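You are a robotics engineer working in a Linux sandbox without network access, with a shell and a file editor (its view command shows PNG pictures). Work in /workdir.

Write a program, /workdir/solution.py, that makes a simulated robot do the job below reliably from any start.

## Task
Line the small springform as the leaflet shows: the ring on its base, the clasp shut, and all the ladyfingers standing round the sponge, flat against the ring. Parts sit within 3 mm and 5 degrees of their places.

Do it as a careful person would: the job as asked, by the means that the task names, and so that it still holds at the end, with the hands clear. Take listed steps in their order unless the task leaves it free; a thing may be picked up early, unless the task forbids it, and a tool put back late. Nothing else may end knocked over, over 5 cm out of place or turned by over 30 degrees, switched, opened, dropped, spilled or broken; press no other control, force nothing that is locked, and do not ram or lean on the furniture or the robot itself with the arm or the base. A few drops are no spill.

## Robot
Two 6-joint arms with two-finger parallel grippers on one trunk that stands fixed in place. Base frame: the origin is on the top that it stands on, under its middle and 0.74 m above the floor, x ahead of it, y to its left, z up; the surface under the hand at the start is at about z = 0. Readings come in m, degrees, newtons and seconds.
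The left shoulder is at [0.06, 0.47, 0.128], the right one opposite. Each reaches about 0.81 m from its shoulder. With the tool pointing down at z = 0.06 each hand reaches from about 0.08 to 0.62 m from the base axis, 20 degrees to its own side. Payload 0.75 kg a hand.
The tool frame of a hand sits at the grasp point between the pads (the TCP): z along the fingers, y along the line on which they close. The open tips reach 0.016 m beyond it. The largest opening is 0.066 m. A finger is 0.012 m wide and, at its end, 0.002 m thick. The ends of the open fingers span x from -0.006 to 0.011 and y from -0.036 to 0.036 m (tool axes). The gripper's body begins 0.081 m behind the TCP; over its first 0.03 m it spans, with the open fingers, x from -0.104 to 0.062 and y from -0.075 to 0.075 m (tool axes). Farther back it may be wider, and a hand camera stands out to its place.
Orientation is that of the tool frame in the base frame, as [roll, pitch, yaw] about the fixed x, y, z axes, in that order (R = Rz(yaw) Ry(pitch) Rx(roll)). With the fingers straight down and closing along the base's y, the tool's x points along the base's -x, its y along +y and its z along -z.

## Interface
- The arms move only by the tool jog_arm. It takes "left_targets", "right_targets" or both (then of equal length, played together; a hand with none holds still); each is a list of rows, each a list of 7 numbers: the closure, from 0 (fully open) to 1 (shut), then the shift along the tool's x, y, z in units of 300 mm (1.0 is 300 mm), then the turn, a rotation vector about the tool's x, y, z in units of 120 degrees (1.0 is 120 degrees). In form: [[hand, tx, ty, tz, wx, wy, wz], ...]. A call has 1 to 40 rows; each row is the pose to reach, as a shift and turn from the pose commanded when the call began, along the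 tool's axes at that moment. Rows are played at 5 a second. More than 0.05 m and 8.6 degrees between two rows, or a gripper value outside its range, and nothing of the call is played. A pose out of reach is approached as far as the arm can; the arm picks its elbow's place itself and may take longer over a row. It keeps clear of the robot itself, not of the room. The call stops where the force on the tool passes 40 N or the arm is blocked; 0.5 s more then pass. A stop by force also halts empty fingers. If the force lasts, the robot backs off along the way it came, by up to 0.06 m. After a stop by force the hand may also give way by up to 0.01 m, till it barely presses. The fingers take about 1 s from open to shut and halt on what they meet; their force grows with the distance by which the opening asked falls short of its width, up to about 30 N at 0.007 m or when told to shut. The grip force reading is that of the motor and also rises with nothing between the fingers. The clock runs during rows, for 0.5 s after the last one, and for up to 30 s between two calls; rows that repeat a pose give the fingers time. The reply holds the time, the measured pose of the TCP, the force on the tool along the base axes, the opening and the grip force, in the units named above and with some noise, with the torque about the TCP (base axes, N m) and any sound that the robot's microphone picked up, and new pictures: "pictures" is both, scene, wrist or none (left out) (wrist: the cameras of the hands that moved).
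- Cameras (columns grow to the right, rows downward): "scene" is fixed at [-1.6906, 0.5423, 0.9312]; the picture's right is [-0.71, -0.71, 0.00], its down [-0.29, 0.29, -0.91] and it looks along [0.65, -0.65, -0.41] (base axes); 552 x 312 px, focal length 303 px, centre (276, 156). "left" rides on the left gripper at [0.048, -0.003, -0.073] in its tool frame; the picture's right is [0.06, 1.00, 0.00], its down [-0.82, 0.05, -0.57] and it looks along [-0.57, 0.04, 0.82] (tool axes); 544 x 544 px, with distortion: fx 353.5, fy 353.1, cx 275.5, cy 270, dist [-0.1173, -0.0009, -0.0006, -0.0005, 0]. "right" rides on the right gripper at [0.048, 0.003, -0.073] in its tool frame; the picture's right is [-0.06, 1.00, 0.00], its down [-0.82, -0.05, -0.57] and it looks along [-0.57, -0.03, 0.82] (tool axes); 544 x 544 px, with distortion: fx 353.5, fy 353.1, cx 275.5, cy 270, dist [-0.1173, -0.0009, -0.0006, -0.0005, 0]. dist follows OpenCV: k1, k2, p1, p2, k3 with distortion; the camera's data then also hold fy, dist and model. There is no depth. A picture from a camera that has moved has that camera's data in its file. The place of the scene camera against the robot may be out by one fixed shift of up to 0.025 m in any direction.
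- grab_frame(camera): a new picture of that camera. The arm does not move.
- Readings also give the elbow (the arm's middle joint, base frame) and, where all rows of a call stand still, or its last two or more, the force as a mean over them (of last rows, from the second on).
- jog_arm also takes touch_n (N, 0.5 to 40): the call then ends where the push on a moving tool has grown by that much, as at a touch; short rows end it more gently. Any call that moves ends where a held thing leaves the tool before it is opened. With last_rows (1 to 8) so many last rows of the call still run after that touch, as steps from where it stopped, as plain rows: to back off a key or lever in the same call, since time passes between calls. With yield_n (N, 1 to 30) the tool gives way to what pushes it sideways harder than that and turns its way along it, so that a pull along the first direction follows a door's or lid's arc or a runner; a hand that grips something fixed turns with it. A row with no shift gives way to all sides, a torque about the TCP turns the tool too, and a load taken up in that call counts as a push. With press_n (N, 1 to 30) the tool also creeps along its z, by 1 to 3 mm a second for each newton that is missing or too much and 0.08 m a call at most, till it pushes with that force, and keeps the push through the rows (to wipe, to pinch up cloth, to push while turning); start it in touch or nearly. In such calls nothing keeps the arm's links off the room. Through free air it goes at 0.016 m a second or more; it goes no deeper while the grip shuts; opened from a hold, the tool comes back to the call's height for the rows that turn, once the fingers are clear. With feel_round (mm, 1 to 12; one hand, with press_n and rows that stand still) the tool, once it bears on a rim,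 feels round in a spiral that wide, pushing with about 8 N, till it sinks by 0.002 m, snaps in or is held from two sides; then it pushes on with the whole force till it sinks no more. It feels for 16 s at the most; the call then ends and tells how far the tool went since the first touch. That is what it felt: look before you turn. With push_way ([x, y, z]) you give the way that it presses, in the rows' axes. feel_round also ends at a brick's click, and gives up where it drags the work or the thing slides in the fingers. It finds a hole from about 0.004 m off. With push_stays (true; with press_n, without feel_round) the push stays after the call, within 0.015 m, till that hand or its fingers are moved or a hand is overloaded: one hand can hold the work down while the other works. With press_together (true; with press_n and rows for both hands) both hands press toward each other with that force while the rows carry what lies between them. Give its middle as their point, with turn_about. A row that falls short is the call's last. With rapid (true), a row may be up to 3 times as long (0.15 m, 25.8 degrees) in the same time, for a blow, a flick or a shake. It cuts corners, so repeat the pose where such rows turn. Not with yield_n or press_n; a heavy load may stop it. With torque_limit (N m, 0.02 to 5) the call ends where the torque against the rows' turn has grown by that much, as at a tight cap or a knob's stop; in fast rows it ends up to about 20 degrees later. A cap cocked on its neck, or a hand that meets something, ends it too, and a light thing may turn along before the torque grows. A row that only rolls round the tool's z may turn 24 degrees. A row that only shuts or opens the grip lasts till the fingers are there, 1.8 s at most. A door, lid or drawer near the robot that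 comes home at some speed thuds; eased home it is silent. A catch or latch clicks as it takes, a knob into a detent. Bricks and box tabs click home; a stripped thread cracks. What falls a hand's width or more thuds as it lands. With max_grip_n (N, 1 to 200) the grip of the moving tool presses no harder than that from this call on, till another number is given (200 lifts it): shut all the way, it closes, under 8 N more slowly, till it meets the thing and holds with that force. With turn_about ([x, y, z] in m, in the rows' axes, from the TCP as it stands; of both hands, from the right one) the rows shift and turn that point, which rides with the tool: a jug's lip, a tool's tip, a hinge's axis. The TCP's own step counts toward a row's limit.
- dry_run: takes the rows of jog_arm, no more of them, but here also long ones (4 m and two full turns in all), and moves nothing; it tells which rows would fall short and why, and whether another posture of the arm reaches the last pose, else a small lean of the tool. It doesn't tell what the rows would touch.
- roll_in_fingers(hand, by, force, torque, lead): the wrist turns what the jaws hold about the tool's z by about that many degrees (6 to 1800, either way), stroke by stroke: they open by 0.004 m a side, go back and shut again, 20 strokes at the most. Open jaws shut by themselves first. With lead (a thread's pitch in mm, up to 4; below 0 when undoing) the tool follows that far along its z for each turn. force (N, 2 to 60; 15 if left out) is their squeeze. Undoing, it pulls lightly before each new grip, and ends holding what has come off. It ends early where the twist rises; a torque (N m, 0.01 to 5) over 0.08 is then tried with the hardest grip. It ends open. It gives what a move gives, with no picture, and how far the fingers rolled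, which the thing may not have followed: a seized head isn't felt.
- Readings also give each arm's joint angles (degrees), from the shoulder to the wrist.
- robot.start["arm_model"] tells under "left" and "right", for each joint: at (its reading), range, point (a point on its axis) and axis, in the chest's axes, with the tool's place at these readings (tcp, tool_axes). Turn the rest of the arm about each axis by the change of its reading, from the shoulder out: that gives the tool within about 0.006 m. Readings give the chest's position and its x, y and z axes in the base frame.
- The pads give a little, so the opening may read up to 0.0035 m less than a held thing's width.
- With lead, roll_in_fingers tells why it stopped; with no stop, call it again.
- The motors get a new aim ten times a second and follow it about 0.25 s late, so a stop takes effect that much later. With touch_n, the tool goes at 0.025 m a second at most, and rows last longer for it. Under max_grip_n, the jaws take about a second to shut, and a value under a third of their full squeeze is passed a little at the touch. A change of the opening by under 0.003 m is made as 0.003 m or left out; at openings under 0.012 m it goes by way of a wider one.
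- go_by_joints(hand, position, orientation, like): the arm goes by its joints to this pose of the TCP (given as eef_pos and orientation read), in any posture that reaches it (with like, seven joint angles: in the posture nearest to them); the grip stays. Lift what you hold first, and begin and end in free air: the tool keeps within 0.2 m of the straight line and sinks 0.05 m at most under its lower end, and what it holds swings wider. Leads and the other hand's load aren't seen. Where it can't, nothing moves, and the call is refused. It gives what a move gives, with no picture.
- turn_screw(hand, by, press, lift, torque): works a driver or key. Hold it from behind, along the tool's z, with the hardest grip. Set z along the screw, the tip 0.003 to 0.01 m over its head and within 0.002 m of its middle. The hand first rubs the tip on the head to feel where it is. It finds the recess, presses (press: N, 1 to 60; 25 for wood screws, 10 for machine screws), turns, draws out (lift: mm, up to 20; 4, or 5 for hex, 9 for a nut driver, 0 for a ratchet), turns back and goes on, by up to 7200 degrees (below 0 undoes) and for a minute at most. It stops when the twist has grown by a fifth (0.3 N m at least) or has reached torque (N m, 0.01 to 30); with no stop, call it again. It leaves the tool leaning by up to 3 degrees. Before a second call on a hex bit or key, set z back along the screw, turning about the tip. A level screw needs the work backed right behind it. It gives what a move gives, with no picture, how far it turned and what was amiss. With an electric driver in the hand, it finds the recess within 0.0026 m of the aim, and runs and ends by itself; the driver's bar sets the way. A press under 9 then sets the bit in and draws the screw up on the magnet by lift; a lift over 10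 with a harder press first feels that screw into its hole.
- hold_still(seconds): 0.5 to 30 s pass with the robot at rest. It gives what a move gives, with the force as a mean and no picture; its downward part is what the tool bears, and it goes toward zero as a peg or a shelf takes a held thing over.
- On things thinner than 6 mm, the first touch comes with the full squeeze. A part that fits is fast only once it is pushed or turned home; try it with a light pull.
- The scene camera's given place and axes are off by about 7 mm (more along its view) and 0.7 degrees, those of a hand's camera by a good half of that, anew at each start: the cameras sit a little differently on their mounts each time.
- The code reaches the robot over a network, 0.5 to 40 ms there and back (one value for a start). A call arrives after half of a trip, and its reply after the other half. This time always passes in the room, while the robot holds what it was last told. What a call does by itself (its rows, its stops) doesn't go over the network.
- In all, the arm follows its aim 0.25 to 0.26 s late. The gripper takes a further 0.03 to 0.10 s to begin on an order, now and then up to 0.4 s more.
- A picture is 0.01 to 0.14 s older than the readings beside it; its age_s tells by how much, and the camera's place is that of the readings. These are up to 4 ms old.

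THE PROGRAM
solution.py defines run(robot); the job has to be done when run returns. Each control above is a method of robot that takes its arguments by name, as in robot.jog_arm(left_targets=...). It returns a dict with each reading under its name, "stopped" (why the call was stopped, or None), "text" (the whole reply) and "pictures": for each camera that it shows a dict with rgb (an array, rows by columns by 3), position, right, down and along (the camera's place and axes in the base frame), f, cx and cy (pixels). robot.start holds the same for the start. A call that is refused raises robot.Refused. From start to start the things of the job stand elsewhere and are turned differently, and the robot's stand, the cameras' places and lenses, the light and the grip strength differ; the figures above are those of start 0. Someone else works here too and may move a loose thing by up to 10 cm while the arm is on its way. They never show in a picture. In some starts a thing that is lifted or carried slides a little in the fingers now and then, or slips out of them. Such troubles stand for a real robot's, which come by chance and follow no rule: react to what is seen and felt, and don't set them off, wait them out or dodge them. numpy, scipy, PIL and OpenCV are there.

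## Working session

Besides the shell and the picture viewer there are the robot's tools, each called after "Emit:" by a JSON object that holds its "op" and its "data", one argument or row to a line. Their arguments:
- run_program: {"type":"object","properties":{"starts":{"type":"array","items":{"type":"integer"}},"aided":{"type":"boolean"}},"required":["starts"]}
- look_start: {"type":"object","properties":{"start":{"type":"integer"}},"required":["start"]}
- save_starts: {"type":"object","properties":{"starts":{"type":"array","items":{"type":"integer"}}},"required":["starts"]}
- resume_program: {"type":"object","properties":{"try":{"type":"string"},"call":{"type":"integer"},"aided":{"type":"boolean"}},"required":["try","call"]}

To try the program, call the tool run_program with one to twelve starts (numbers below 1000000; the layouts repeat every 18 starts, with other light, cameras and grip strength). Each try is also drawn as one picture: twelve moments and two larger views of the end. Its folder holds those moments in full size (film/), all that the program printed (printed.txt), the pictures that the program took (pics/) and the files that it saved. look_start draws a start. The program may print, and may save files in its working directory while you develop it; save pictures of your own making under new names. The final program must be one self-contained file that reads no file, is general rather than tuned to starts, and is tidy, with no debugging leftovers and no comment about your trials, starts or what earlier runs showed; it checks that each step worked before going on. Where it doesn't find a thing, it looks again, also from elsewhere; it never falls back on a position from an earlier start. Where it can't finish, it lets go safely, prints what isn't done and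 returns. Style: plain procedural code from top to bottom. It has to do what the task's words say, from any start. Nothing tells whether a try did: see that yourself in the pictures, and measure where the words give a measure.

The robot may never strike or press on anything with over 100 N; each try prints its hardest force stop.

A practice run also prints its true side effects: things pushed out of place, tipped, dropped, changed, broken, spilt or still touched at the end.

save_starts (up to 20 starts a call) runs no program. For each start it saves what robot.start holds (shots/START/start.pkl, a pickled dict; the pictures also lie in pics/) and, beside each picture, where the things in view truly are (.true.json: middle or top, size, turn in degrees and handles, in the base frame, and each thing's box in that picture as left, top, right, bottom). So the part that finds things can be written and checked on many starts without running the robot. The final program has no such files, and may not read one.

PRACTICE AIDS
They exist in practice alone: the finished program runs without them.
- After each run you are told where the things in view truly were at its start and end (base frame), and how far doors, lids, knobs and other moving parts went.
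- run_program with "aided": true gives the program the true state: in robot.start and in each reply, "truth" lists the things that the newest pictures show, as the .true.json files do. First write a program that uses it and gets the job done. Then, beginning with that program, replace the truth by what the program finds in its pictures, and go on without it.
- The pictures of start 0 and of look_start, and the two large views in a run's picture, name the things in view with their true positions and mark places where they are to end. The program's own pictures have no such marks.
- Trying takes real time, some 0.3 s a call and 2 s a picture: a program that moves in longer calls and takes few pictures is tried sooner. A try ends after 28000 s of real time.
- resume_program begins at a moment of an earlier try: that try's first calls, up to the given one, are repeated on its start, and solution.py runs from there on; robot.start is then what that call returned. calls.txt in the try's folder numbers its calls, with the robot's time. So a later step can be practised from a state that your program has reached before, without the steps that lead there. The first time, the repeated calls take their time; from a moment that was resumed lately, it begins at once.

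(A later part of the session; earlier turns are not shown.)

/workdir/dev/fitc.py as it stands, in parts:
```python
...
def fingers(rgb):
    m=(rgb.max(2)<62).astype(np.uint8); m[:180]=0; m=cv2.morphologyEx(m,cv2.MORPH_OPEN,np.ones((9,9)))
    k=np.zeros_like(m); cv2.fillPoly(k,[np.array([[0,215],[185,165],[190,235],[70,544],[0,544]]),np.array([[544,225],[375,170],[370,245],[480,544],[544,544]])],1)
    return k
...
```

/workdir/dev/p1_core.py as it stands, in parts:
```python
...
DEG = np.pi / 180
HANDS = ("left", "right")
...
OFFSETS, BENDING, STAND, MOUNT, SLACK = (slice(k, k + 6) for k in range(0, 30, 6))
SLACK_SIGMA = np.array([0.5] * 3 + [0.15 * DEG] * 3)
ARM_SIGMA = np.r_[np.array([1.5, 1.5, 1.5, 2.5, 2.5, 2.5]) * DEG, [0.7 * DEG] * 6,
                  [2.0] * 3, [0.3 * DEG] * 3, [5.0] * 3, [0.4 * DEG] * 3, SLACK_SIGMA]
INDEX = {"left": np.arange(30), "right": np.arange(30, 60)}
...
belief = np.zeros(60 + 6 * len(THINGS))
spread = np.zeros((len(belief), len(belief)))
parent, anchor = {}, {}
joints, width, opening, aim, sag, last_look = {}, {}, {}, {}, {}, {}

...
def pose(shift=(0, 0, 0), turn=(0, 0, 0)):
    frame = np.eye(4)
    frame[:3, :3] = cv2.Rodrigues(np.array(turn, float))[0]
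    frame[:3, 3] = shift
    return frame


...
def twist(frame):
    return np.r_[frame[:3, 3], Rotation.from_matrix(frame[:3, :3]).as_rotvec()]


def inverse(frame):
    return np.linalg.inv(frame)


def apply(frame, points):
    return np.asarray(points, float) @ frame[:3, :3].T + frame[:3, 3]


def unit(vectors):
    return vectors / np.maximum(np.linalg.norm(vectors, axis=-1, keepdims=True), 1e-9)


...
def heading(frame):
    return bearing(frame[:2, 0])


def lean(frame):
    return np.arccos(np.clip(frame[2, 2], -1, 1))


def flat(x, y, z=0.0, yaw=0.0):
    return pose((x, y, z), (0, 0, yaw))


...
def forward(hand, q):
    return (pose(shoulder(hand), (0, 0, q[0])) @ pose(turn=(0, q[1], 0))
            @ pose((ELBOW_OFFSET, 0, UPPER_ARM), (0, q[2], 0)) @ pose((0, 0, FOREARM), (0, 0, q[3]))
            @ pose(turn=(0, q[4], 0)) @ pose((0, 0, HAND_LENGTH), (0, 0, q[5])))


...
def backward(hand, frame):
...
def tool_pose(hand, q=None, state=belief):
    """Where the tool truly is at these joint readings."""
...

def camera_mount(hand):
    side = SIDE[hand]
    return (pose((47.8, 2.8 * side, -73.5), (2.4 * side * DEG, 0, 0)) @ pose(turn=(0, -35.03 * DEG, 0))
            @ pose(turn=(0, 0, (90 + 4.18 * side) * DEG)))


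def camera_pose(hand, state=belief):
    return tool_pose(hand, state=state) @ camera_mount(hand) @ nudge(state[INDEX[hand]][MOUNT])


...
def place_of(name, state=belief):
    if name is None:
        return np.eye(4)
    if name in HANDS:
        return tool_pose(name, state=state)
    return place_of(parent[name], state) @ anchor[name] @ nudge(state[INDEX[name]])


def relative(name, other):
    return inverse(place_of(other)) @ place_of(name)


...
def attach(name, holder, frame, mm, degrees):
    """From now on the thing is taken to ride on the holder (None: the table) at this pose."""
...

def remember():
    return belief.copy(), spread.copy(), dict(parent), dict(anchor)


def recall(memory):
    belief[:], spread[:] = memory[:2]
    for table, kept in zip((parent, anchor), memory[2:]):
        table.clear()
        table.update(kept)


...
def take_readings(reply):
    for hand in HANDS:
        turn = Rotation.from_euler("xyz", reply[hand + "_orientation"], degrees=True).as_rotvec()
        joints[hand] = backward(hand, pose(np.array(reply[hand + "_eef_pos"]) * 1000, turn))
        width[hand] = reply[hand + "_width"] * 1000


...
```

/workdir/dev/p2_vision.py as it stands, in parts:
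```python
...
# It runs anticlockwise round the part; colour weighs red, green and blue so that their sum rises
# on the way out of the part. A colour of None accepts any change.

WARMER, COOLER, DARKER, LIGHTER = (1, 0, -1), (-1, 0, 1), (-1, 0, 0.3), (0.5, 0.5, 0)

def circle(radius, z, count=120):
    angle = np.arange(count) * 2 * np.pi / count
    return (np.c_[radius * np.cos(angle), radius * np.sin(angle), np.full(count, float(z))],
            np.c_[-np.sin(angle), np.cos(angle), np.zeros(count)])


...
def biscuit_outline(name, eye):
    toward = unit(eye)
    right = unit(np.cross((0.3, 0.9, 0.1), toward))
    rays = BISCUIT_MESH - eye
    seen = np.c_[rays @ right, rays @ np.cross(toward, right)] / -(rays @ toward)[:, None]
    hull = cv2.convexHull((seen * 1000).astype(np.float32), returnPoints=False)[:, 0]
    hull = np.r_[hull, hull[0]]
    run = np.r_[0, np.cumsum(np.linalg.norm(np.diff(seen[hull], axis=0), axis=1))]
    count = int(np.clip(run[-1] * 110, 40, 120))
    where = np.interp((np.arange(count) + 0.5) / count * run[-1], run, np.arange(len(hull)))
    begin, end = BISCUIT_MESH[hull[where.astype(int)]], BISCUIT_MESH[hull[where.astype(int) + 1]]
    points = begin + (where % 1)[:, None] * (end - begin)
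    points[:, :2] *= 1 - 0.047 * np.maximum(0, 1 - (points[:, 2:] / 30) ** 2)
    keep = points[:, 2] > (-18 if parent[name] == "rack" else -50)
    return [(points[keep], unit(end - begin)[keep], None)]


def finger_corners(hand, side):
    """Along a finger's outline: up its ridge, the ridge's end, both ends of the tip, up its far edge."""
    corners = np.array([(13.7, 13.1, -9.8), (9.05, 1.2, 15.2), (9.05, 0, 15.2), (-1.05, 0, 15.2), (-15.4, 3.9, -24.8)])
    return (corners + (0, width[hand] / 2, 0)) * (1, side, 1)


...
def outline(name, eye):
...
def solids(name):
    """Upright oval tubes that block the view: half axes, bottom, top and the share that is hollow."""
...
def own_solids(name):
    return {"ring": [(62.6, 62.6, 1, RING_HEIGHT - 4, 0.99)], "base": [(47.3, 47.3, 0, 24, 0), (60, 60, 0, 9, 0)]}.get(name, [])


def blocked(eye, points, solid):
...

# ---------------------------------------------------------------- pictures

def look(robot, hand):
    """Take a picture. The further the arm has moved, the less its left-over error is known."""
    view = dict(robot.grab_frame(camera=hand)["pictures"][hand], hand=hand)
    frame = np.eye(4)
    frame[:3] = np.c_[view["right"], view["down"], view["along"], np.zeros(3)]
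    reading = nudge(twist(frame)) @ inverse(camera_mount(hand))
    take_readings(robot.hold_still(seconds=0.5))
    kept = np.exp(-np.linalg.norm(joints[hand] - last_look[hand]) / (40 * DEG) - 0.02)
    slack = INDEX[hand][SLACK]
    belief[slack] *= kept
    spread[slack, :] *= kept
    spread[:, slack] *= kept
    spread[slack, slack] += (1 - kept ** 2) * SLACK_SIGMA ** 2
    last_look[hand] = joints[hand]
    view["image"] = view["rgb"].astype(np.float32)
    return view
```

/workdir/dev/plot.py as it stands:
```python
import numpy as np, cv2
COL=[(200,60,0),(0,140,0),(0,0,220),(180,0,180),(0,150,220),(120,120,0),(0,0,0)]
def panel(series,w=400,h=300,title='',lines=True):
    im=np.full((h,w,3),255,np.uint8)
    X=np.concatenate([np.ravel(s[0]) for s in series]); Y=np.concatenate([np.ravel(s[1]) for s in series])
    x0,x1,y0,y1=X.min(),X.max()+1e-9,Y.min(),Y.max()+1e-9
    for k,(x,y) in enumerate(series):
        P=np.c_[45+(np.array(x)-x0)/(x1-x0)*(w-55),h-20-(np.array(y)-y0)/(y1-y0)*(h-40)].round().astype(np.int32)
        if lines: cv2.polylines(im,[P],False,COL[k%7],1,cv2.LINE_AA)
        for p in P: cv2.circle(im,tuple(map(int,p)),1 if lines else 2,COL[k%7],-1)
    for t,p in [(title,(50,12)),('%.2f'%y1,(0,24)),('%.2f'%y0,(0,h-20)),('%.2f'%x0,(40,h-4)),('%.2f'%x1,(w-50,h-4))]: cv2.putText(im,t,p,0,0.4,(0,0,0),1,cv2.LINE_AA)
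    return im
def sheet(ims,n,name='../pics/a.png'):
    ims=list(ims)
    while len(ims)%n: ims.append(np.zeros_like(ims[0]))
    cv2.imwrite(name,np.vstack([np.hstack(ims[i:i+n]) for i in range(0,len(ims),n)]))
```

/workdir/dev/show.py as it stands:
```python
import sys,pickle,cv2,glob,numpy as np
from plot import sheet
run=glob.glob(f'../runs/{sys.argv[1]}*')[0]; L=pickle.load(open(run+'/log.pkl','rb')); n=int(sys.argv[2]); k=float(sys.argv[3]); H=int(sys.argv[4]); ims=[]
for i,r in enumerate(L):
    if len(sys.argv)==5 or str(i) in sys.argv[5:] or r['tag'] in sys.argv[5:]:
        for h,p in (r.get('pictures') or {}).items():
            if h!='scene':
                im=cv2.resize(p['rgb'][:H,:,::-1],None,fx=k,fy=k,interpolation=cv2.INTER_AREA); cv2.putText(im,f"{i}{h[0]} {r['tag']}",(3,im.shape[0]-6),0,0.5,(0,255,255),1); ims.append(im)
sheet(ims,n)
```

View /workdir/start0/pics/000_left.png

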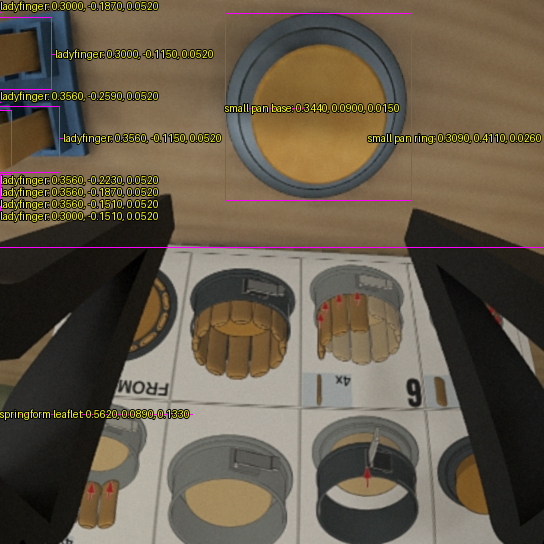

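View /workdir/start0/pics/000_right.png

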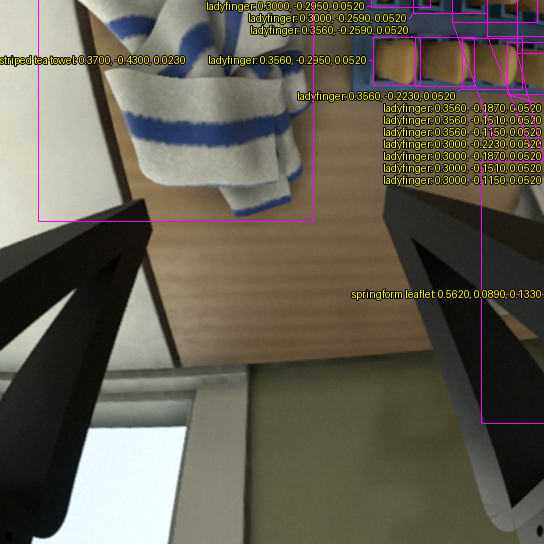

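```bash
cd /workdir/dev; python3 show.py 004_start0 5 0.6 400 1 2 3 4 5 10 11 12 13 14 15 16 17 18 20 21 22 23 24 25; cat fitc.py
```

```text
from geo import *
from plot import sheet
def samp(img,uv):
    s=uv.shape[:-1]; u=uv.reshape(-1,s[-1],2).astype(np.float32)
    o=cv2.remap(img,u[...,0],u[...,1],cv2.INTER_CUBIC,borderMode=cv2.BORDER_REPLICATE)
    return o.reshape(s+img.shape[2:])
def fingers(rgb):
    m=(rgb.max(2)<62).astype(np.uint8); m[:180]=0; m=cv2.morphologyEx(m,cv2.MORPH_OPEN,np.ones((9,9)))
    k=np.zeros_like(m); cv2.fillPoly(k,[np.array([[0,215],[185,165],[190,235],[70,544],[0,544]]),np.array([[544,225],[375,170],[370,245],[480,544],[544,544]])],1)
    return k
def views(run,tag,name,rng=None):
    L=pickle.load(open(f'../runs/{run}/log.pkl','rb')); V=[]
    for i,r in enumerate(L):
        if r['tag']==tag and r.get('pictures'):
            h,p=list(r['pictures'].items())[0]; t=[t for t in r['truth'] if t['name']==name][0]
            c,R=cam_of(p); O=rz(t['yaw']); o=np.r_[t['centre'][:2],0]
            V.append(dict(i=i,h=h,r=r,p=p,c=O.T@(c-o)*1000,R=O.T@R,O=O,o=o,img=p['rgb'].astype(np.float32),mask=fingers(p['rgb'])))
            V[-1]['c0'],V[-1]['R0']=V[-1]['c'].copy(),V[-1]['R'].copy()
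    return V
def upd(v,x):
    D=Rot.from_rotvec(x[3:6],degrees=True).as_matrix(); return D@v['c']+x[:3],D@v['R']
A=np.radians(np.arange(0,360,2.))
def circ(r,z,A=A): return np.c_[r*np.cos(A),r*np.sin(A),z+0*A]
def un(v,P,T,c=None,R=None):
    c=v['c'] if c is None else c; R=v['R'] if R is None else R
    u=proj(P,c,R,v['p']); t=proj(P+0.1*T,c,R,v['p'])-u; t/=np.linalg.norm(t,axis=-1,keepdims=True)
    ok=(u.min(-1)>4)&(u.max(-1)<539); ui=np.clip(u,0,543).astype(int); ok&=v['mask'][ui[...,1],ui[...,0]]==0
    return u,np.stack([-t[...,1],t[...,0]],-1),ok
TC=np.c_[-np.sin(A),np.cos(A),0*A]
def find(v,u,n,reach,w=None):
    s=np.arange(-reach-1,reach+1.01,0.5); t=np.c_[n[:,1],-n[:,0]]
    pr=sum(samp(v['img'],u[:,None]+s[None,:,None]*n[:,None]+k*t[:,None]) for k in(-1,0,1))/3
    g=pr[:,2:]-pr[:,:-2]; g=np.linalg.norm(g,axis=2) if w is None else g@np.array(w,float); s=s[1:-1]
    k=g[:,1:-1].argmax(1)+1; i=np.arange(len(u)); a,b,c=g[i,k-1],g[i,k],g[i,k+1]
    return s[k]+0.25*np.clip((a-c)/np.minimum(a-2*b+c,-1e-6),-1,1),(b>3)&(b>=a)&(b>=c)
def coarse(v,items):
    F=np.log(cv2.GaussianBlur(v['img'],(0,0),2)+8); best=None
    sh=np.stack(np.meshgrid(np.arange(-50,51,2.),np.arange(-50,51,2.)),-1).reshape(-1,2); sc=0
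    for P,T,w in items:
        u,n,ok=un(v,P,T); f=(F@np.array(w,np.float32)); u,n=u[ok],n[ok]
        sc=sc+np.clip(samp(f,sh[:,None]+u+3*n)-samp(f,sh[:,None]+u-3*n),-.4,.4).sum(1)
    d=sh[sc.argmax()]; P=np.vstack([i[0] for i in items]); u=proj(P,v['c'],v['R'],v['p'])+d
    s=least_squares(lambda x:(proj(P,v['c'],v['R']@Rot.from_rotvec([x[0],x[1],0]).as_matrix(),v['p'])-u).ravel(),[0,0]).x
    v['R']=v['R']@Rot.from_rotvec([s[0],s[1],0]).as_matrix()
def vis(c,P,solids):
    ok=np.ones(len(P),bool)
    for r0,r1,z0,z1 in solids:
        t0=np.clip((z0-P[:,2])/(c[2]-P[:,2]),0,1); t1=np.clip((z1-P[:,2])/(c[2]-P[:,2]),0,1)
        t=t0[:,None]+(t1-t0)[:,None]*np.linspace(0,1,30); r=np.linalg.norm(P[:,None,:2]+t[...,None]*(c-P)[:,None,:2],axis=2)
        ok&=~((t1>t0)&(r.min(1)<r1)&(r.max(1)>r0))
    return ok
def near(c,r): return (c[0]*np.cos(A)+c[1]*np.sin(A)-r)/c[2]
def bundle(V,G,free,model,reaches):
    for reach in reaches:
        obs=[]
        for v in V:
            o=[]
            for k,(P,T,w,ok) in enumerate(model(G,v['c'])):
                u,n,ok2=un(v,P,T); d,ok3=find(v,u,n,reach,w); ok=ok&ok2&ok3; o.append((u+d[:,None]*n,n,ok))
            obs.append(o)
        fr=free if reach<4 else []
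        def res(x,split=False):
            g=dict(G); g.update({k:G[k]+d for k,d in zip(fr,x)}); out=[]
            for j,(v,o) in enumerate(zip(V,obs)):
                y=x[len(fr)+6*j:][:6]; c,R=upd(v,y)
                out.append([((proj(m[0][ok],c,R,v['p'])-u[ok])*n[ok]).sum(1) for m,(u,n,ok) in zip(model(g,v['c'],False),o)]+[y*0.3])
            return out if split else np.concatenate([a for o in out for a in o])
        s=least_squares(res,np.zeros(len(fr)+6*len(V)),loss='cauchy',f_scale=max(.4,reach/4),max_nfev=8); rs=res(s.x,True)
        for k,d in zip(fr,s.x): G[k]+=d
        for j,v in enumerate(V): v['c'],v['R']=upd(v,s.x[len(fr)+6*j:][:6])
    print({k:round(float(x),2) for k,x in G.items()})
    for v,o in zip(V,rs): print(v['i'],'dpos',(v['O']@(v['c']-v['c0'])).round(1),'drot',(v['O']@Rot.from_matrix(v['R']@v['R0'].T).as_rotvec(degrees=True)).round(2),' '.join('%d:%.2f/%.2f'%(len(a),np.median(a),1.48*np.median(abs(a-np.median(a)))) if len(a) else '-' for a in o[:-1]))
def tomo(V,rs,zs,solids):
    out=np.zeros((len(zs),len(rs)))
    for v in V:
        for a in A[::3]:
            P=np.stack(np.broadcast_arrays(rs[None]*np.cos(a),rs[None]*np.sin(a),zs[:,None]),-1)
            u,n,ok=un(v,P,np.array([-np.sin(a),np.cos(a),0]))
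            if ok.all(): out+=np.minimum(np.linalg.norm(samp(v['img'],u+.5*n)-samp(v['img'],u-.5*n),axis=-1),40)
    im=cv2.applyColorMap((255*out/out.max()).astype(np.uint8)[::-1],cv2.COLORMAP_TURBO)
    for r in range(0,100,5):
        if rs[0]<=r<=rs[-1]:
            for z in range(0,100,5):
                if zs[0]<=z<=zs[-1]: p=(int(np.argmin(abs(rs-r))),len(zs)-1-int(np.argmin(abs(zs-z)))); cv2.circle(im,p,1,(255,255,255),-1); cv2.putText(im,f'{r},{z}',p,0,.3,(255,255,255))
    return im
if __name__=='__main__':
    def base(G,c,v=True):
        so=[(0,G['rs']-.6,0,G['zs']-.6),(0,59,0,10)]
        a=circ(70,G['zf']); b=circ(G['rs'],G['zs']); d=circ(G['rb'],G['zd']); e=circ(70,0)
        if not v: return [(a,),(b,),(d,),(e,)]
        return [(a,TC,(1,0,-1),vis(c,a,so)&(near(c,70)<0)),(b,TC,(-1,0,1),near(c,48)<-.05),(d,TC,(-1,0,1),near(c,48)>.05),(e,TC,(1,.5,0),near(c,70)>.15)]
    V=views('004_start4','base','small pan base')+views('004_start0','base','small pan base')
    G=dict(rs=48,zs=29.5,zf=4,rb=48,zd=12)
    for v in V: coarse(v,[(P[ok],T[ok],w) for P,T,w,ok in base(G,v['c'])[:3] if ok.any()])
    bundle(V,G,list(G),base,[12,8,5,3,3,2,2])
    cv2.imwrite('../pics/a.png',tomo(V,np.arange(40,75,.05),np.arange(-2,34,.05),[]))
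```

View /workdir/pics/a.png

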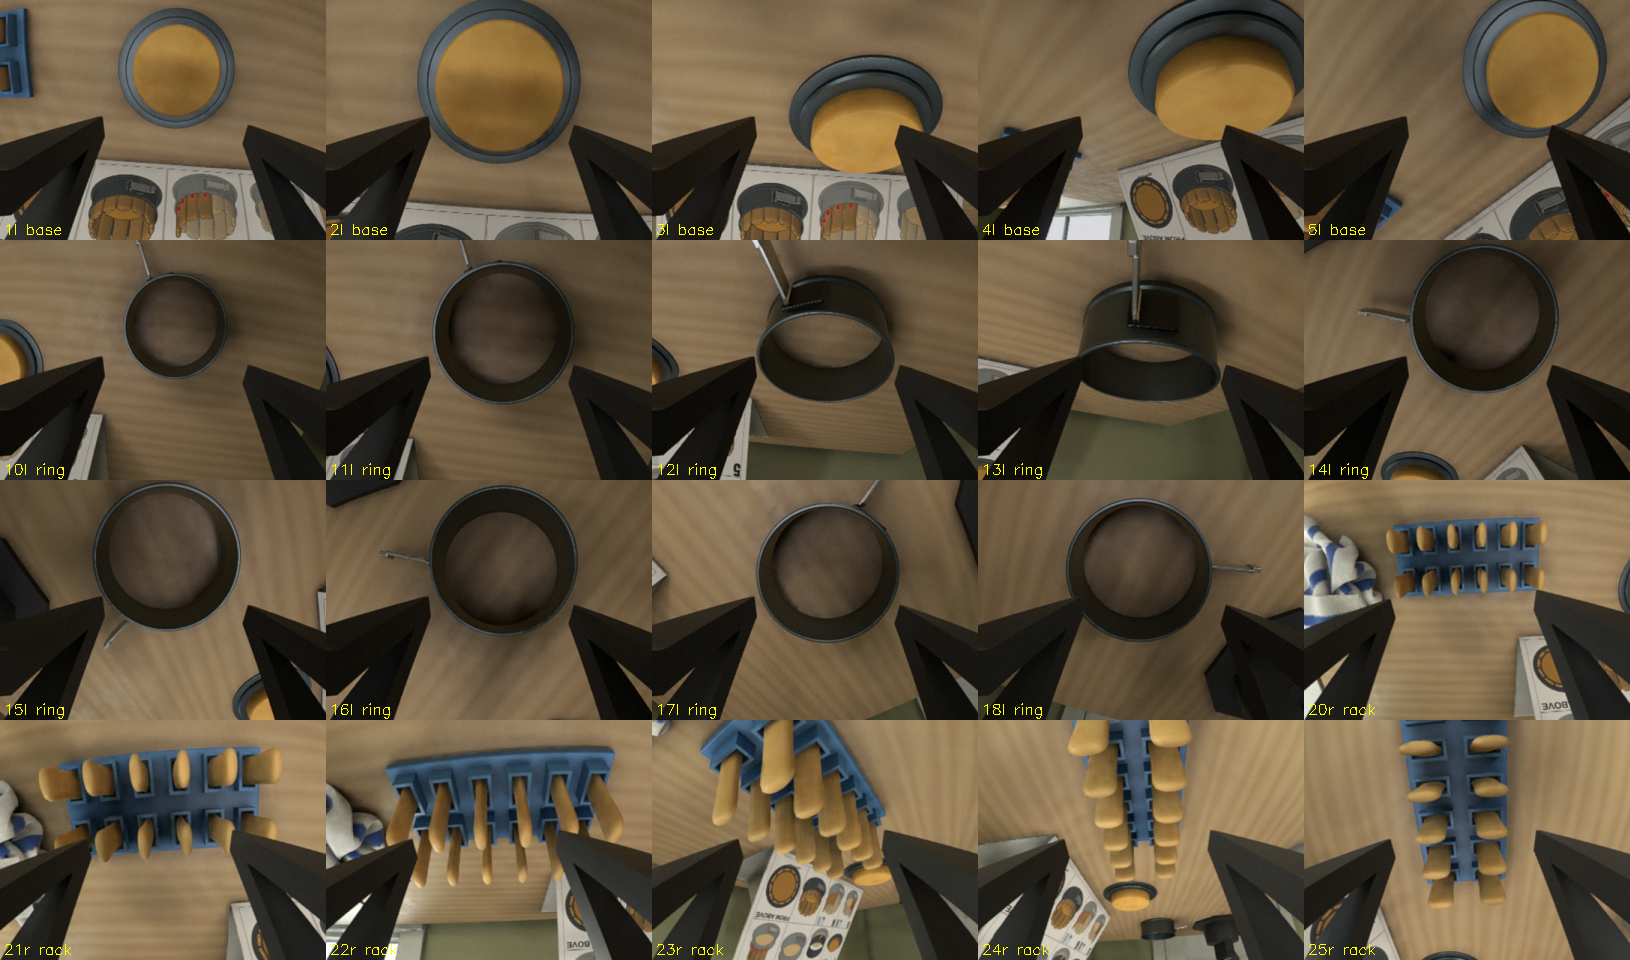

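```bash
cd /workdir/dev; python3 - <<'E'
s=open('p1_core.py').read()
a=s.index('def camera_mount'); b=s.index('def camera_pose')
s=s[:a]+s[b:]
s=s.replace('camera_mount(hand)','mount[hand]').replace("joints, width, opening, aim, sag, last_look = {}, {}, {}, {}, {}, {}","joints, width, opening, aim, sag, mount, last_look = {}, {}, {}, {}, {}, {}, {}")
open('p1_core.py','w').write(s)
s=open('p2_vision.py').read()
s=s[:s.index('# ---------------------------------------------------------------- pictures')]
s=s.replace("A colour of None accepts any change.","ANY accepts every change.")
s=s.replace("WARMER, COOLER, DARKER, LIGHTER = (1, 0, -1), (-1, 0, 1), (-1, 0, 0.3), (0.5, 0.5, 0)","WARMER, COOLER, DARKER, LIGHTER, ANY = (1, 0, -1), (-1, 0, 1), (-1, 0, 0.3), (0.5, 0.5, 0), (0, 0, 0)")
s=s.replace("unit(end - begin)[keep], None)","unit(end - begin)[keep], ANY)")
s+='''# ---------------------------------------------------------------- pictures

def picture_pose(picture):
    turn = Rotation.from_matrix(np.c_[picture["right"], picture["down"], picture["along"]])
    return pose(np.array(picture["position"]) * 1000, turn.as_rotvec())


def project(view, points):
    """The pixels of points that are given in the camera's axes."""
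    x, y = np.moveaxis(points[..., :2] / np.maximum(points[..., 2:], 1), -1, 0).clip(-3, 3)
    k1, k2, p1, p2, k3 = view["dist"]
    square = np.minimum(x * x + y * y, 2.2)
    scale = 1 + square * (k1 + square * (k2 + square * k3))
    return np.stack([view["cx"] + view["f"] * (x * scale + 2 * p1 * x * y + p2 * (square + 2 * x * x)),
                     view["cy"] + view["fy"] * (y * scale + 2 * p2 * x * y + p1 * (square + 2 * y * y))], -1)


def sample(image, pixels):
    grid = pixels.reshape(len(pixels), -1, 2).astype(np.float32)
    return cv2.remap(image, grid, None, cv2.INTER_LINEAR).reshape(pixels.shape[:-1] + image.shape[2:])


def in_camera(view, name, state=belief):
    return inverse(camera_pose(view["hand"], state)) @ place_of(name, state)


def clear_part(view, fingers=True):
    """A mask of the picture without its border and the fingers."""
    mask = np.zeros(view["rgb"].shape[:2], np.uint8)
    mask[4:-4, 4:-4] = 1
    for side in (1, -1) if fingers else ():
        corners = finger_corners(view["hand"], side)
        back = np.linspace(0, 1, 8)[:, None]
        edge = np.vstack([corners[1] + 2.7 * back[::-1] * (corners[0] - corners[1]), corners[2],
                          corners[3] + 1.9 * back * (corners[4] - corners[3]), (-25, 90 * side, -60)])
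        polygon = [project(view, apply(in_camera(view, view["hand"]), edge)).astype(np.int32)]
        cv2.fillPoly(mask, polygon, 0)
        cv2.polylines(mask, polygon, True, 0, 9)
    return mask


def view_of(picture, hand):
    """Make a picture ready for matching. The further the arm has moved, the less its slack is known."""
    joints[hand] = backward(hand, picture_pose(picture) @ inverse(mount[hand]))
    kept = np.exp(-np.linalg.norm(joints[hand] - last_look[hand]) / (40 * DEG) - 0.02)
    slack = INDEX[hand][SLACK]
    belief[slack] *= kept
    spread[slack, :] *= kept
    spread[:, slack] *= kept
    spread[slack, slack] += (1 - kept ** 2) * SLACK_SIGMA ** 2
    last_look[hand] = joints[hand]
    view = dict(picture, hand=hand, image=picture["rgb"].astype(np.float32))
    view["clear"] = clear_part(view)
    return view


def look(robot, hand):
    return view_of(robot.grab_frame(camera=hand)["pictures"][hand], hand)


def visible_edges(view, name):
    """A thing's outline in the picture: pixels, outward normals, colours, pixels per mm, and how
    far each point moves along its normal when the thing shifts and turns."""
    frame, place = in_camera(view, name), place_of(name)
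    eye = inverse(frame)[:3, 3]
    edges = outline(name, eye)
    points, tangents = (np.vstack([edge[k] for edge in edges]) for k in (0, 1))
    colours = np.vstack([np.tile(edge[2], (len(edge[0]), 1)) for edge in edges])
    pixels = project(view, apply(frame, points))
    if name.endswith("fingers"):
        keep = sample(clear_part(view, fingers=False), pixels) > 0
    else:
        keep = (sample(view["clear"], pixels) > 0) & (apply(frame, points)[:, 2] > 20)
        for other in parent:
            into = inverse(place_of(other)) @ place
            for solid in own_solids(name) if other == name else solids(other):
                keep &= ~blocked(apply(into, eye), apply(into, points), solid)
    points, tangents, pixels = points[keep], tangents[keep], pixels[keep]
    shifts = np.stack([project(view, apply(frame, points + step)) - pixels for step in np.eye(3) * 0.01], 1) / 0.01
    along = unit(np.einsum("nk,nkp->np", tangents, shifts))
    normals = np.c_[-along[:, 1], along[:, 0]]
    slopes = np.einsum("nkp,np->nk", shifts, normals)
    return pixels, normals, colours[keep], np.linalg.norm(slopes, axis=1), np.c_[slopes, np.cross(points, slopes)]


def edge_profiles(view, pixels, normals, colours, reach):
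    """Offsets along the normals, and how sharply the colour changes at each."""
    offsets = np.arange(-reach - 1, reach + 1.1, 0.5)
    across = pixels[:, None] + offsets[:, None] * normals[:, None]
    along = (normals[:, ::-1] * (1, -1))[:, None]
    shades = np.mean([sample(view["image"], (across + step * along).clip(0, len(view["image"]) - 1))
                      for step in (-2, -1, 0, 1, 2)], 0)
    change = (shades[:, 4:] - shades[:, :-4]) / 2
    return offsets[2:-2], np.where(colours.any(1)[:, None], np.einsum("nsc,nc->ns", change, colours).clip(0),
                                   0.7 * np.linalg.norm(change, axis=2))


def nearest_edges(view, pixels, normals, colours, reach):
    """How far off each point's edge lies, and whether it has one."""
    offsets, strength = edge_profiles(view, pixels, normals, colours, reach + 0.5)
    before, middle, after = strength[:, :-2], strength[:, 1:-1], strength[:, 2:]
    peaks = (middle >= before) & (middle > after) & (middle > EDGE_STRENGTH)
    best = np.arange(len(pixels)), np.argmax(peaks * middle * np.exp(-(offsets[1:-1] / reach) ** 2), 1)
    fraction = (before - after)[best] / np.minimum((before - 2 * middle + after)[best], -1e-6)
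    return offsets[1:-1][best[1]] + 0.25 * fraction.clip(-1, 1), peaks[best]


def best_guess(view, edges, doubt):
    """Of many poses within the doubt, the one whose outline lies on the most edges."""
    pixels, normals, colours, _, slopes = edges
    sigma = np.sqrt(np.einsum("ni,ij,nj->n", slopes, doubt, slopes).max())
    if sigma < 2:
        return np.zeros(6)
    reach = int(min(3 * sigma + 2, 70))
    offsets, strength = edge_profiles(view, pixels, normals, colours, reach)
    root, dice, best = np.linalg.cholesky(doubt + 1e-12 * np.eye(6)), np.random.default_rng(0), np.zeros((1, 6))
    for scatter in (1.2, 0.5, 0.25, 0.12):
        blur = max(1.0, 0.4 * sigma * scatter)
        merit = cv2.GaussianBlur(strength ** 2 / (strength ** 2 + 4 * EDGE_STRENGTH ** 2), (int(blur * 3) * 2 + 1, 1), blur)
        tries = np.resize(best, (1500, 6)) + scatter * dice.standard_normal((1500, 6))
        where = np.rint(2 * (tries @ root.T @ slopes.T + reach)).astype(int).clip(0, len(offsets) - 1)
        score = merit[np.arange(len(pixels)), where].mean(1) * np.exp(-0.01 * np.sum(tries ** 2, 1))
        best = tries[np.argsort(-score)[:20]]
    return root @ best[0]


def fit(view, name, share=0.6, least=12):
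    """Match a thing's outline to the picture. If that share of it lies on edges, update the belief."""
    edges = visible_edges(view, name)
    if len(edges[0]) < least:
        return False
    before, back = belief.copy(), inverse(in_camera(view, name))
    effect = np.zeros((6, len(belief)))
    for part in {view["hand"], *carriers(name)}:
        for k in INDEX[part]:
            change = back @ in_camera(view, name, belief + 1e-5 * (np.arange(len(belief)) == k))
            effect[:, k] = change[[0, 1, 2, 2, 0, 1], [3, 3, 3, 1, 2, 0]] / 1e-5
    gain = spread @ effect.T
    doubt = effect @ gain
    pull = np.linalg.solve(doubt + 1e-12 * np.eye(6), best_guess(view, edges, doubt))
    for reach in (5, 3, 2, 2):
        belief[:] = before + gain @ pull
        pixels, normals, colours, scale, slopes = visible_edges(view, name)
        if len(pixels) < least:
            belief[:] = before
            return False
        offsets, found = nearest_edges(view, pixels, normals, colours, reach + int(np.median(scale) / 2))
        offsets += slopes @ doubt @ pull
        noise = np.hypot(0.6, 0.3 * scale)
        for tolerance in (reach, reach / 2, reach / 3):
            miss = (offsets - slopes @ doubt @ pull) / noise
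            weights = found / noise ** 2 / (1 + (miss / tolerance) ** 2)
            information = slopes.T * weights @ slopes
            blend = inverse(np.eye(6) + information @ doubt)
            pull = blend @ (slopes.T * weights) @ offsets
    if np.mean(found & (np.abs(miss) < 1.3)) < share or pull @ doubt @ pull > 45:
        belief[:] = before
        return False
    belief[:] = before + gain @ pull
    spread[:] -= gain @ blend @ information @ gain.T
    spread[:] = (spread + spread.T) / 2
    return True


def search(view, name, middle, span):
    """The likeliest poses of a thing that stands on the table within span of the middle."""
    ticks = np.arange(-span - 130, span + 131, 2.0)
    x, y = np.meshgrid(middle[0] + ticks, middle[1] + ticks)
    yaws = np.arange(-177, 0, 3) * DEG if name == "rack" else [0.0]
    scores, count = np.zeros((len(yaws),) + x.shape, np.float32), 0
    for points, tangents, colour in outline(name, np.array([0, 0, 300.0])):
        if not len(points):
            continue
        pixels = project(view, apply(in_camera(view, None), np.dstack([x, y, 0 * x + points[:, 2].mean()])))
        shade = cv2.GaussianBlur(sample(view["image"] @ np.float32(colour), pixels), (0, 0), 1)
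        rise = np.dstack(np.gradient(shade)[::-1]) * cv2.erode(sample(view["clear"], pixels), np.ones((5, 5)))[..., None]
        rise /= np.linalg.norm(rise, axis=2, keepdims=True) + 2 * EDGE_STRENGTH
        for score, yaw in zip(scores, yaws):
            kernel = np.zeros((131, 131, 2), np.float32)
            cells = np.rint(apply(flat(0, 0, 0, yaw), points) / 2).astype(int) + 65
            np.add.at(kernel, (cells[:, 1], cells[:, 0]), apply(flat(0, 0, 0, yaw - np.pi / 2), tangents)[:, :2])
            score += sum(cv2.filter2D(rise[..., k], -1, kernel[..., k]) for k in (0, 1))
        count += len(points)
    scores *= (np.hypot(x - middle[0], y - middle[1]) < span) / count
    poses = []
    while scores.max() > 0.08 and len(poses) < 3:
        k, row, column = np.unravel_index(scores.argmax(), scores.shape)
        poses.append(flat(x[row, column], y[row, column], 0, yaws[k]))
        scores *= np.hypot(x - x[row, column], y - y[row, column]) > 15
    return poses


'''
s=s.replace("WARMER, COOLER, DARKER, LIGHTER, ANY =","EDGE_STRENGTH = 2.0\nWARMER, COOLER, DARKER, LIGHTER, ANY =")
open('p2_vision.py','w').write(s)
s=open('p1_core.py').read()
s=s.replace('''def remember():''','''def carriers(name):
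    """The thing and all that it rides on."""
    return [name] + (carriers(parent[name]) if parent.get(name) else [])


def remember():''')
open('p1_core.py','w').write(s)
E
cat > dbg.py <<'E'

# ================= development hooks (not part of the final program)
import pickle as _pk, sys as _sys, time as _time, os as _os, traceback as _tb
np.set_printoptions(precision=2,suppress=True,linewidth=220)
DBG=dict(views=[],fits=[],calls=0,t=0,out=None,truth=None)
def say(*a):
    if DBG['out'] is None: DBG['out']=open('say.txt','a')
    print('[c%d v%d t%.0f]'%(DBG['calls'],len(DBG['views'])-1,DBG['t']),*a,file=DBG['out']); DBG['out'].flush()
def six(F):
    t=twist(F); return '(%.1f %.1f %.1f | %.1f %.1f %.1f)'%(*t[:3],*(t[3:]/DEG))
def desc(F): return '(%.1f %.1f %.1f yaw %.1f lean %.1f)'%(*F[:3,3],heading(F)/DEG,lean(F)/DEG)
def snapshot(): return dict(mem=remember(),tabs={k:dict(globals()[k]) for k in ('joints','width','opening','aim','sag','mount','last_look')})
def restore(s):
    recall(s['mem'])
    for k,v in s['tabs'].items(): globals()[k].clear(); globals()[k].update(v)
_view_of=view_of
def view_of(picture,hand):
    v=_view_of(picture,hand)
    DBG['views'].append(dict(picture=picture,hand=hand,fits=[],call=DBG['calls'],truth=DBG['truth'],tool=tool_pose(hand),snap=snapshot()))
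    return v
_fit=fit
def fit(view,name,*a,**k):
    loc={}
    def prof(frame,ev,arg):
        if ev=='return' and frame.f_code is _fit.__code__: loc.update(frame.f_locals)
        return prof
    def tr(frame,ev,arg):
        if frame.f_code is _fit.__code__: frame.f_trace_lines=False; return prof
    p0=visible_edges(view,name)[0]; F0=in_camera(view,name)
    rec=DBG['views'][-1]
    if not rec['fits']: rec['snap']=snapshot()
    _sys.settrace(tr)
    try: ok=_fit(view,name,*a,**k)
    finally: _sys.settrace(None)
    f=dict(name=name,ok=ok,p0=p0,args=(a,k))
    if 'miss' in loc and len(loc['pixels'])==len(loc['miss']):
        good=loc['found']&(np.abs(loc['miss'])<1.3); f.update(p=loc['pixels'],good=good,place=place_of(name),rel=relative(name,parent[name]),parent=parent[name])
        say('  fit',name,'OK' if ok else 'FAIL','n%d q%.2f chi%.0f'%(len(good),good.mean(),loc['pull']@loc['doubt']@loc['pull']),'d',six(inverse(F0)@in_camera(view,name)),(six if parent[name] in HANDS else desc)(relative(name,parent[name])),parent[name] or '')
    else: say('  fit',name,'unseen',len(p0))
    rec['fits'].append(f); rec['tool']=tool_pose(view['hand'])
    return ok
def overlay(rec,k=1.0,marks=True):
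    im=cv2.resize(rec['picture']['rgb'][:,:,::-1],None,fx=k,fy=k,interpolation=cv2.INTER_AREA if k<1 else cv2.INTER_CUBIC)
    for f in rec['fits'] if marks else []:
        if 'p' in f:
            for p,g in zip(f['p'],f['good']): cv2.circle(im,tuple(int(x) for x in ((p+.5)*k-.5)*16),14,((0,255,0) if f['ok'] else (0,255,255)) if g else (0,0,255),-1,cv2.LINE_AA,4)
        if not f['ok']:
            for p in f['p0']: cv2.circle(im,tuple(int(x) for x in ((p+.5)*k-.5)*16),10,(255,0,255),-1,cv2.LINE_AA,4)
    return im
E
cat > off.py <<'E'
import sys,pickle,glob,time,os
src=''.join(open(f).read() for f in sorted(glob.glob('/workdir/dev/p[0-9]_*.py')))+open('/workdir/dev/dbg.py').read()
open('/tmp/all.py','w').write(src)
exec(compile(src,'/tmp/all.py','exec'))
DBG['out']=sys.stdout
from plot import sheet,panel
def show(recs,n=4,k=0.75,H=544,marks=True,labels=None):
    ims=[]
    for i,r in enumerate(recs):
        im=overlay(r,k,marks)[:int(H*k)].copy(); cv2.putText(im,str(labels[i] if labels else i),(3,im.shape[0]-6),0,0.5,(0,255,255),1); ims.append(im)
    sheet(ims,n,'/workdir/pics/a.png')
E
cat > v1.py <<'E'
exec(open('off.py').read())
def start(r):
    belief[:]=0; spread[:]=0; parent.clear(); take_readings(r)
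    for hand in HANDS:
        spread[INDEX[hand],INDEX[hand]]=ARM_SIGMA**2
        mount[hand]=inverse(forward(hand,joints[hand]))@picture_pose(r['pictures'][hand]); last_look[hand]=joints[hand]
        attach(hand+' fingers',hand,np.eye(4),0.1,0.1)
        v=view_of(r['pictures'][hand],hand); fit(v,hand+' fingers')
if __name__=='__main__':
    for s in range(18):
        r=pickle.load(open(f'../shots/{s}/start.pkl','rb')); t=time.time(); start(r)
    print(time.time()-t)
    show(DBG['views'][:12],4,0.75,420)
E
python3 v1.py
```

```text
[c0 v0 t0]   fit left fingers OK n84 q1.00 chi0 d (1.1 2.8 -1.0 | -0.1 -0.1 -0.0) (0.0 0.0 -0.0 | -0.0 -0.0 0.0) left
[c0 v1 t0]   fit right fingers OK n84 q0.98 chi1 d (2.7 -2.6 0.3 | 0.0 0.2 -0.1) (0.0 -0.0 0.0 | -0.0 0.0 -0.0) right
[c0 v2 t0]   fit left fingers OK n84 q0.99 chi4 d (3.2 -0.6 -8.4 | 0.2 -0.1 -0.1) (0.0 -0.0 -0.0 | 0.0 -0.0 -0.0) left
[c0 v3 t0]   fit right fingers OK n84 q1.00 chi2 d (-1.4 -3.5 5.2 | 0.2 -0.0 -0.3) (-0.0 -0.0 0.0 | 0.0 -0.0 -0.0) right
[c0 v4 t0]   fit left fingers OK n84 q1.00 chi1 d (1.0 2.4 0.4 | 0.3 -0.2 -0.1) (0.0 0.0 0.0 | 0.0 -0.0 -0.0) left
[c0 v5 t0]   fit right fingers OK n84 q1.00 chi5 d (7.6 3.9 -7.1 | -0.2 0.0 -0.0) (0.0 0.0 -0.0 | -0.0 0.0 -0.0) right
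[c0 v6 t0]   fit left fingers OK n84 q0.99 chi1 d (3.1 2.9 0.9 | -0.1 0.1 0.3) (0.0 0.0 0.0 | -0.0 0.0 0.0) left
[c0 v7 t0]   fit right fingers OK n84 q0.98 chi1 d (-2.5 -1.6 -2.1 | -0.1 -0.2 -0.1) (-0.0 -0.0 -0.0 | -0.0 -0.0 -0.0) right
[c0 v8 t0]   fit left fingers OK n84 q1.00 chi1 d (-0.8 3.3 -0.9 | 0.1 0.1 0.2) (-0.0 0.0 -0.0 | 0.0 0.0 0.0) left
[c0 v9 t0]   fit right fingers OK n84 q1.00 chi2 d (1.2 -5.7 -3.2 | 0.2 -0.1 -0.2) (0.0 -0.0 -0.0 | 0.0 -0.0 -0.0) right
[c0 v10 t0]   fit left fingers OK n84 q0.98 chi2 d (5.8 1.3 -2.9 | 0.2 -0.1 -0.0) (0.0 0.0 -0.0 | 0.0 -0.0 -0.0) left
[c0 v11 t0]   fit right fingers OK n84 q0.96 chi2 d (-2.2 -2.7 -3.3 | 0.1 -0.1 -0.4) (-0.0 -0.0 -0.0 | 0.0 -0.0 -0.0) right
[c0 v12 t0]   fit left fingers OK n84 q1.00 chi1 d (0.2 2.9 1.9 | 0.2 -0.2 -0.0) (0.0 0.0 0.0 | 0.0 -0.0 -0.0) left
[c0 v13 t0]   fit right fingers OK n84 q1.00 chi1 d (-0.4 -0.7 1.6 | 0.1 -0.0 -0.3) (-0.0 -0.0 0.0 | 0.0 -0.0 -0.0) right
[c0 v14 t0]   fit left fingers OK n84 q1.00 chi5 d (3.0 -4.2 -4.4 | 0.7 0.1 -0.4) (0.0 -0.0 -0.0 | 0.0 0.0 -0.0) left
[c0 v15 t0]   fit right fingers OK n84 q0.96 chi1 d (-4.3 -1.4 3.6 | 0.1 0.1 -0.0) (-0.0 -0.0 0.0 | 0.0 0.0 -0.0) right
[c0 v16 t0]   fit left fingers OK n84 q1.00 chi8 d (9.1 -0.6 -8.2 | -0.2 -0.1 0.5) (0.0 -0.0 -0.0 | -0.0 -0.0 0.0) left
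[c0 v17 t0]   fit right fingers OK n84 q1.00 chi4 d (-5.2 3.4 6.8 | -0.1 -0.2 -0.2) (-0.0 0.0 0.0 | -0.0 -0.0 -0.0) right
[c0 v18 t0]   fit left fingers OK n84 q1.00 chi1 d (-1.2 -1.5 0.3 | 0.3 -0.1 0.0) (-0.0 -0.0 0.0 | 0.0 -0.0 0.0) left
[c0 v19 t0]   fit right fingers OK n84 q1.00 chi2 d (1.7 0.8 -3.8 | 0.2 0.1 -0.4) (0.0 0.0 -0.0 | 0.0 0.0 -0.0) right
[c0 v20 t0]   fit left fingers OK n84 q1.00 chi4 d (-4.2 -0.3 9.4 | 0.2 -0.0 -0.0) (-0.0 -0.0 0.0 | 0.0 -0.0 -0.0) left
[c0 v21 t0]   fit right fingers OK n84 q0.98 chi2 d (2.8 1.5 -0.4 | 0.2 -0.1 -0.4) (0.0 0.0 -0.0 | 0.0 -0.0 -0.0) right
[c0 v22 t0]   fit left fingers OK n84 q1.00 chi5 d (6.0 4.9 -7.4 | 0.0 -0.0 0.3) (0.0 0.0 -0.0 | 0.0 -0.0 0.0) left
[c0 v23 t0]   fit right fingers OK n84 q1.00 chi2 d (-2.6 0.6 4.8 | -0.0 0.2 -0.2) (-0.0 0.0 0.0 | -0.0 0.0 -0.0) right
[c0 v24 t0]   fit left fingers OK n84 q0.99 chi3 d (-1.3 3.6 1.5 | -0.3 0.2 0.5) (-0.0 0.0 0.0 | -0.0 0.0 0.0) left
[c0 v25 t0]   fit right fingers OK n84 q0.99 chi2 d (0.5 -1.6 -1.6 | -0.4 0.0 0.3) (0.0 -0.0 -0.0 | -0.0 0.0 0.0) right
[c0 v26 t0]   fit left fingers OK n84 q1.00 chi2 d (3.5 -2.6 -0.4 | 0.2 0.1 0.4) (0.0 -0.0 -0.0 | 0.0 0.0 0.0) left
[c0 v27 t0]   fit right fingers OK n84 q1.00 chi1 d (0.9 -2.1 2.6 | -0.0 -0.0 -0.3) (0.0 -0.0 0.0 | -0.0 -0.0 -0.0) right
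[c0 v28 t0]   fit left fingers OK n84 q1.00 chi2 d (-0.7 6.3 0.2 | 0.2 0.1 0.0) (-0.0 0.0 0.0 | 0.0 0.0 0.0) left
[c0 v29 t0]   fit right fingers OK n84 q1.00 chi3 d (4.0 0.1 -7.9 | -0.0 -0.1 0.0) (0.0 0.0 -0.0 | -0.0 -0.0 0.0) right
[c0 v30 t0]   fit left fingers OK n84 q0.92 chi1 d (0.4 0.2 3.5 | 0.0 -0.1 0.0) (0.0 0.0 0.0 | 0.0 -0.0 0.0) left
[c0 v31 t0]   fit right fingers OK n84 q0.99 chi2 d (0.6 -1.0 -4.3 | 0.2 -0.1 -0.3) (0.0 -0.0 -0.0 | 0.0 -0.0 -0.0) right
[c0 v32 t0]   fit left fingers OK n84 q0.98 chi1 d (1.2 -1.8 -4.7 | 0.3 0.1 0.1) (0.0 -0.0 -0.0 | 0.0 0.0 0.0) left
[c0 v33 t0]   fit right fingers OK n84 q1.00 chi3 d (-3.2 1.5 0.9 | 0.1 -0.1 -0.6) (-0.0 0.0 0.0 | 0.0 -0.0 -0.0) right
[c0 v34 t0]   fit left fingers OK n84 q0.99 chi3 d (0.7 2.7 -7.2 | 0.2 -0.1 0.1) (0.0 0.0 -0.0 | 0.0 -0.0 0.0) left
[c0 v35 t0]   fit right fingers OK n84 q0.98 chi1 d (3.7 0.4 0.3 | -0.0 -0.0 -0.2) (0.0 0.0 0.0 | -0.0 -0.0 -0.0) right
0.05341196060180664
```

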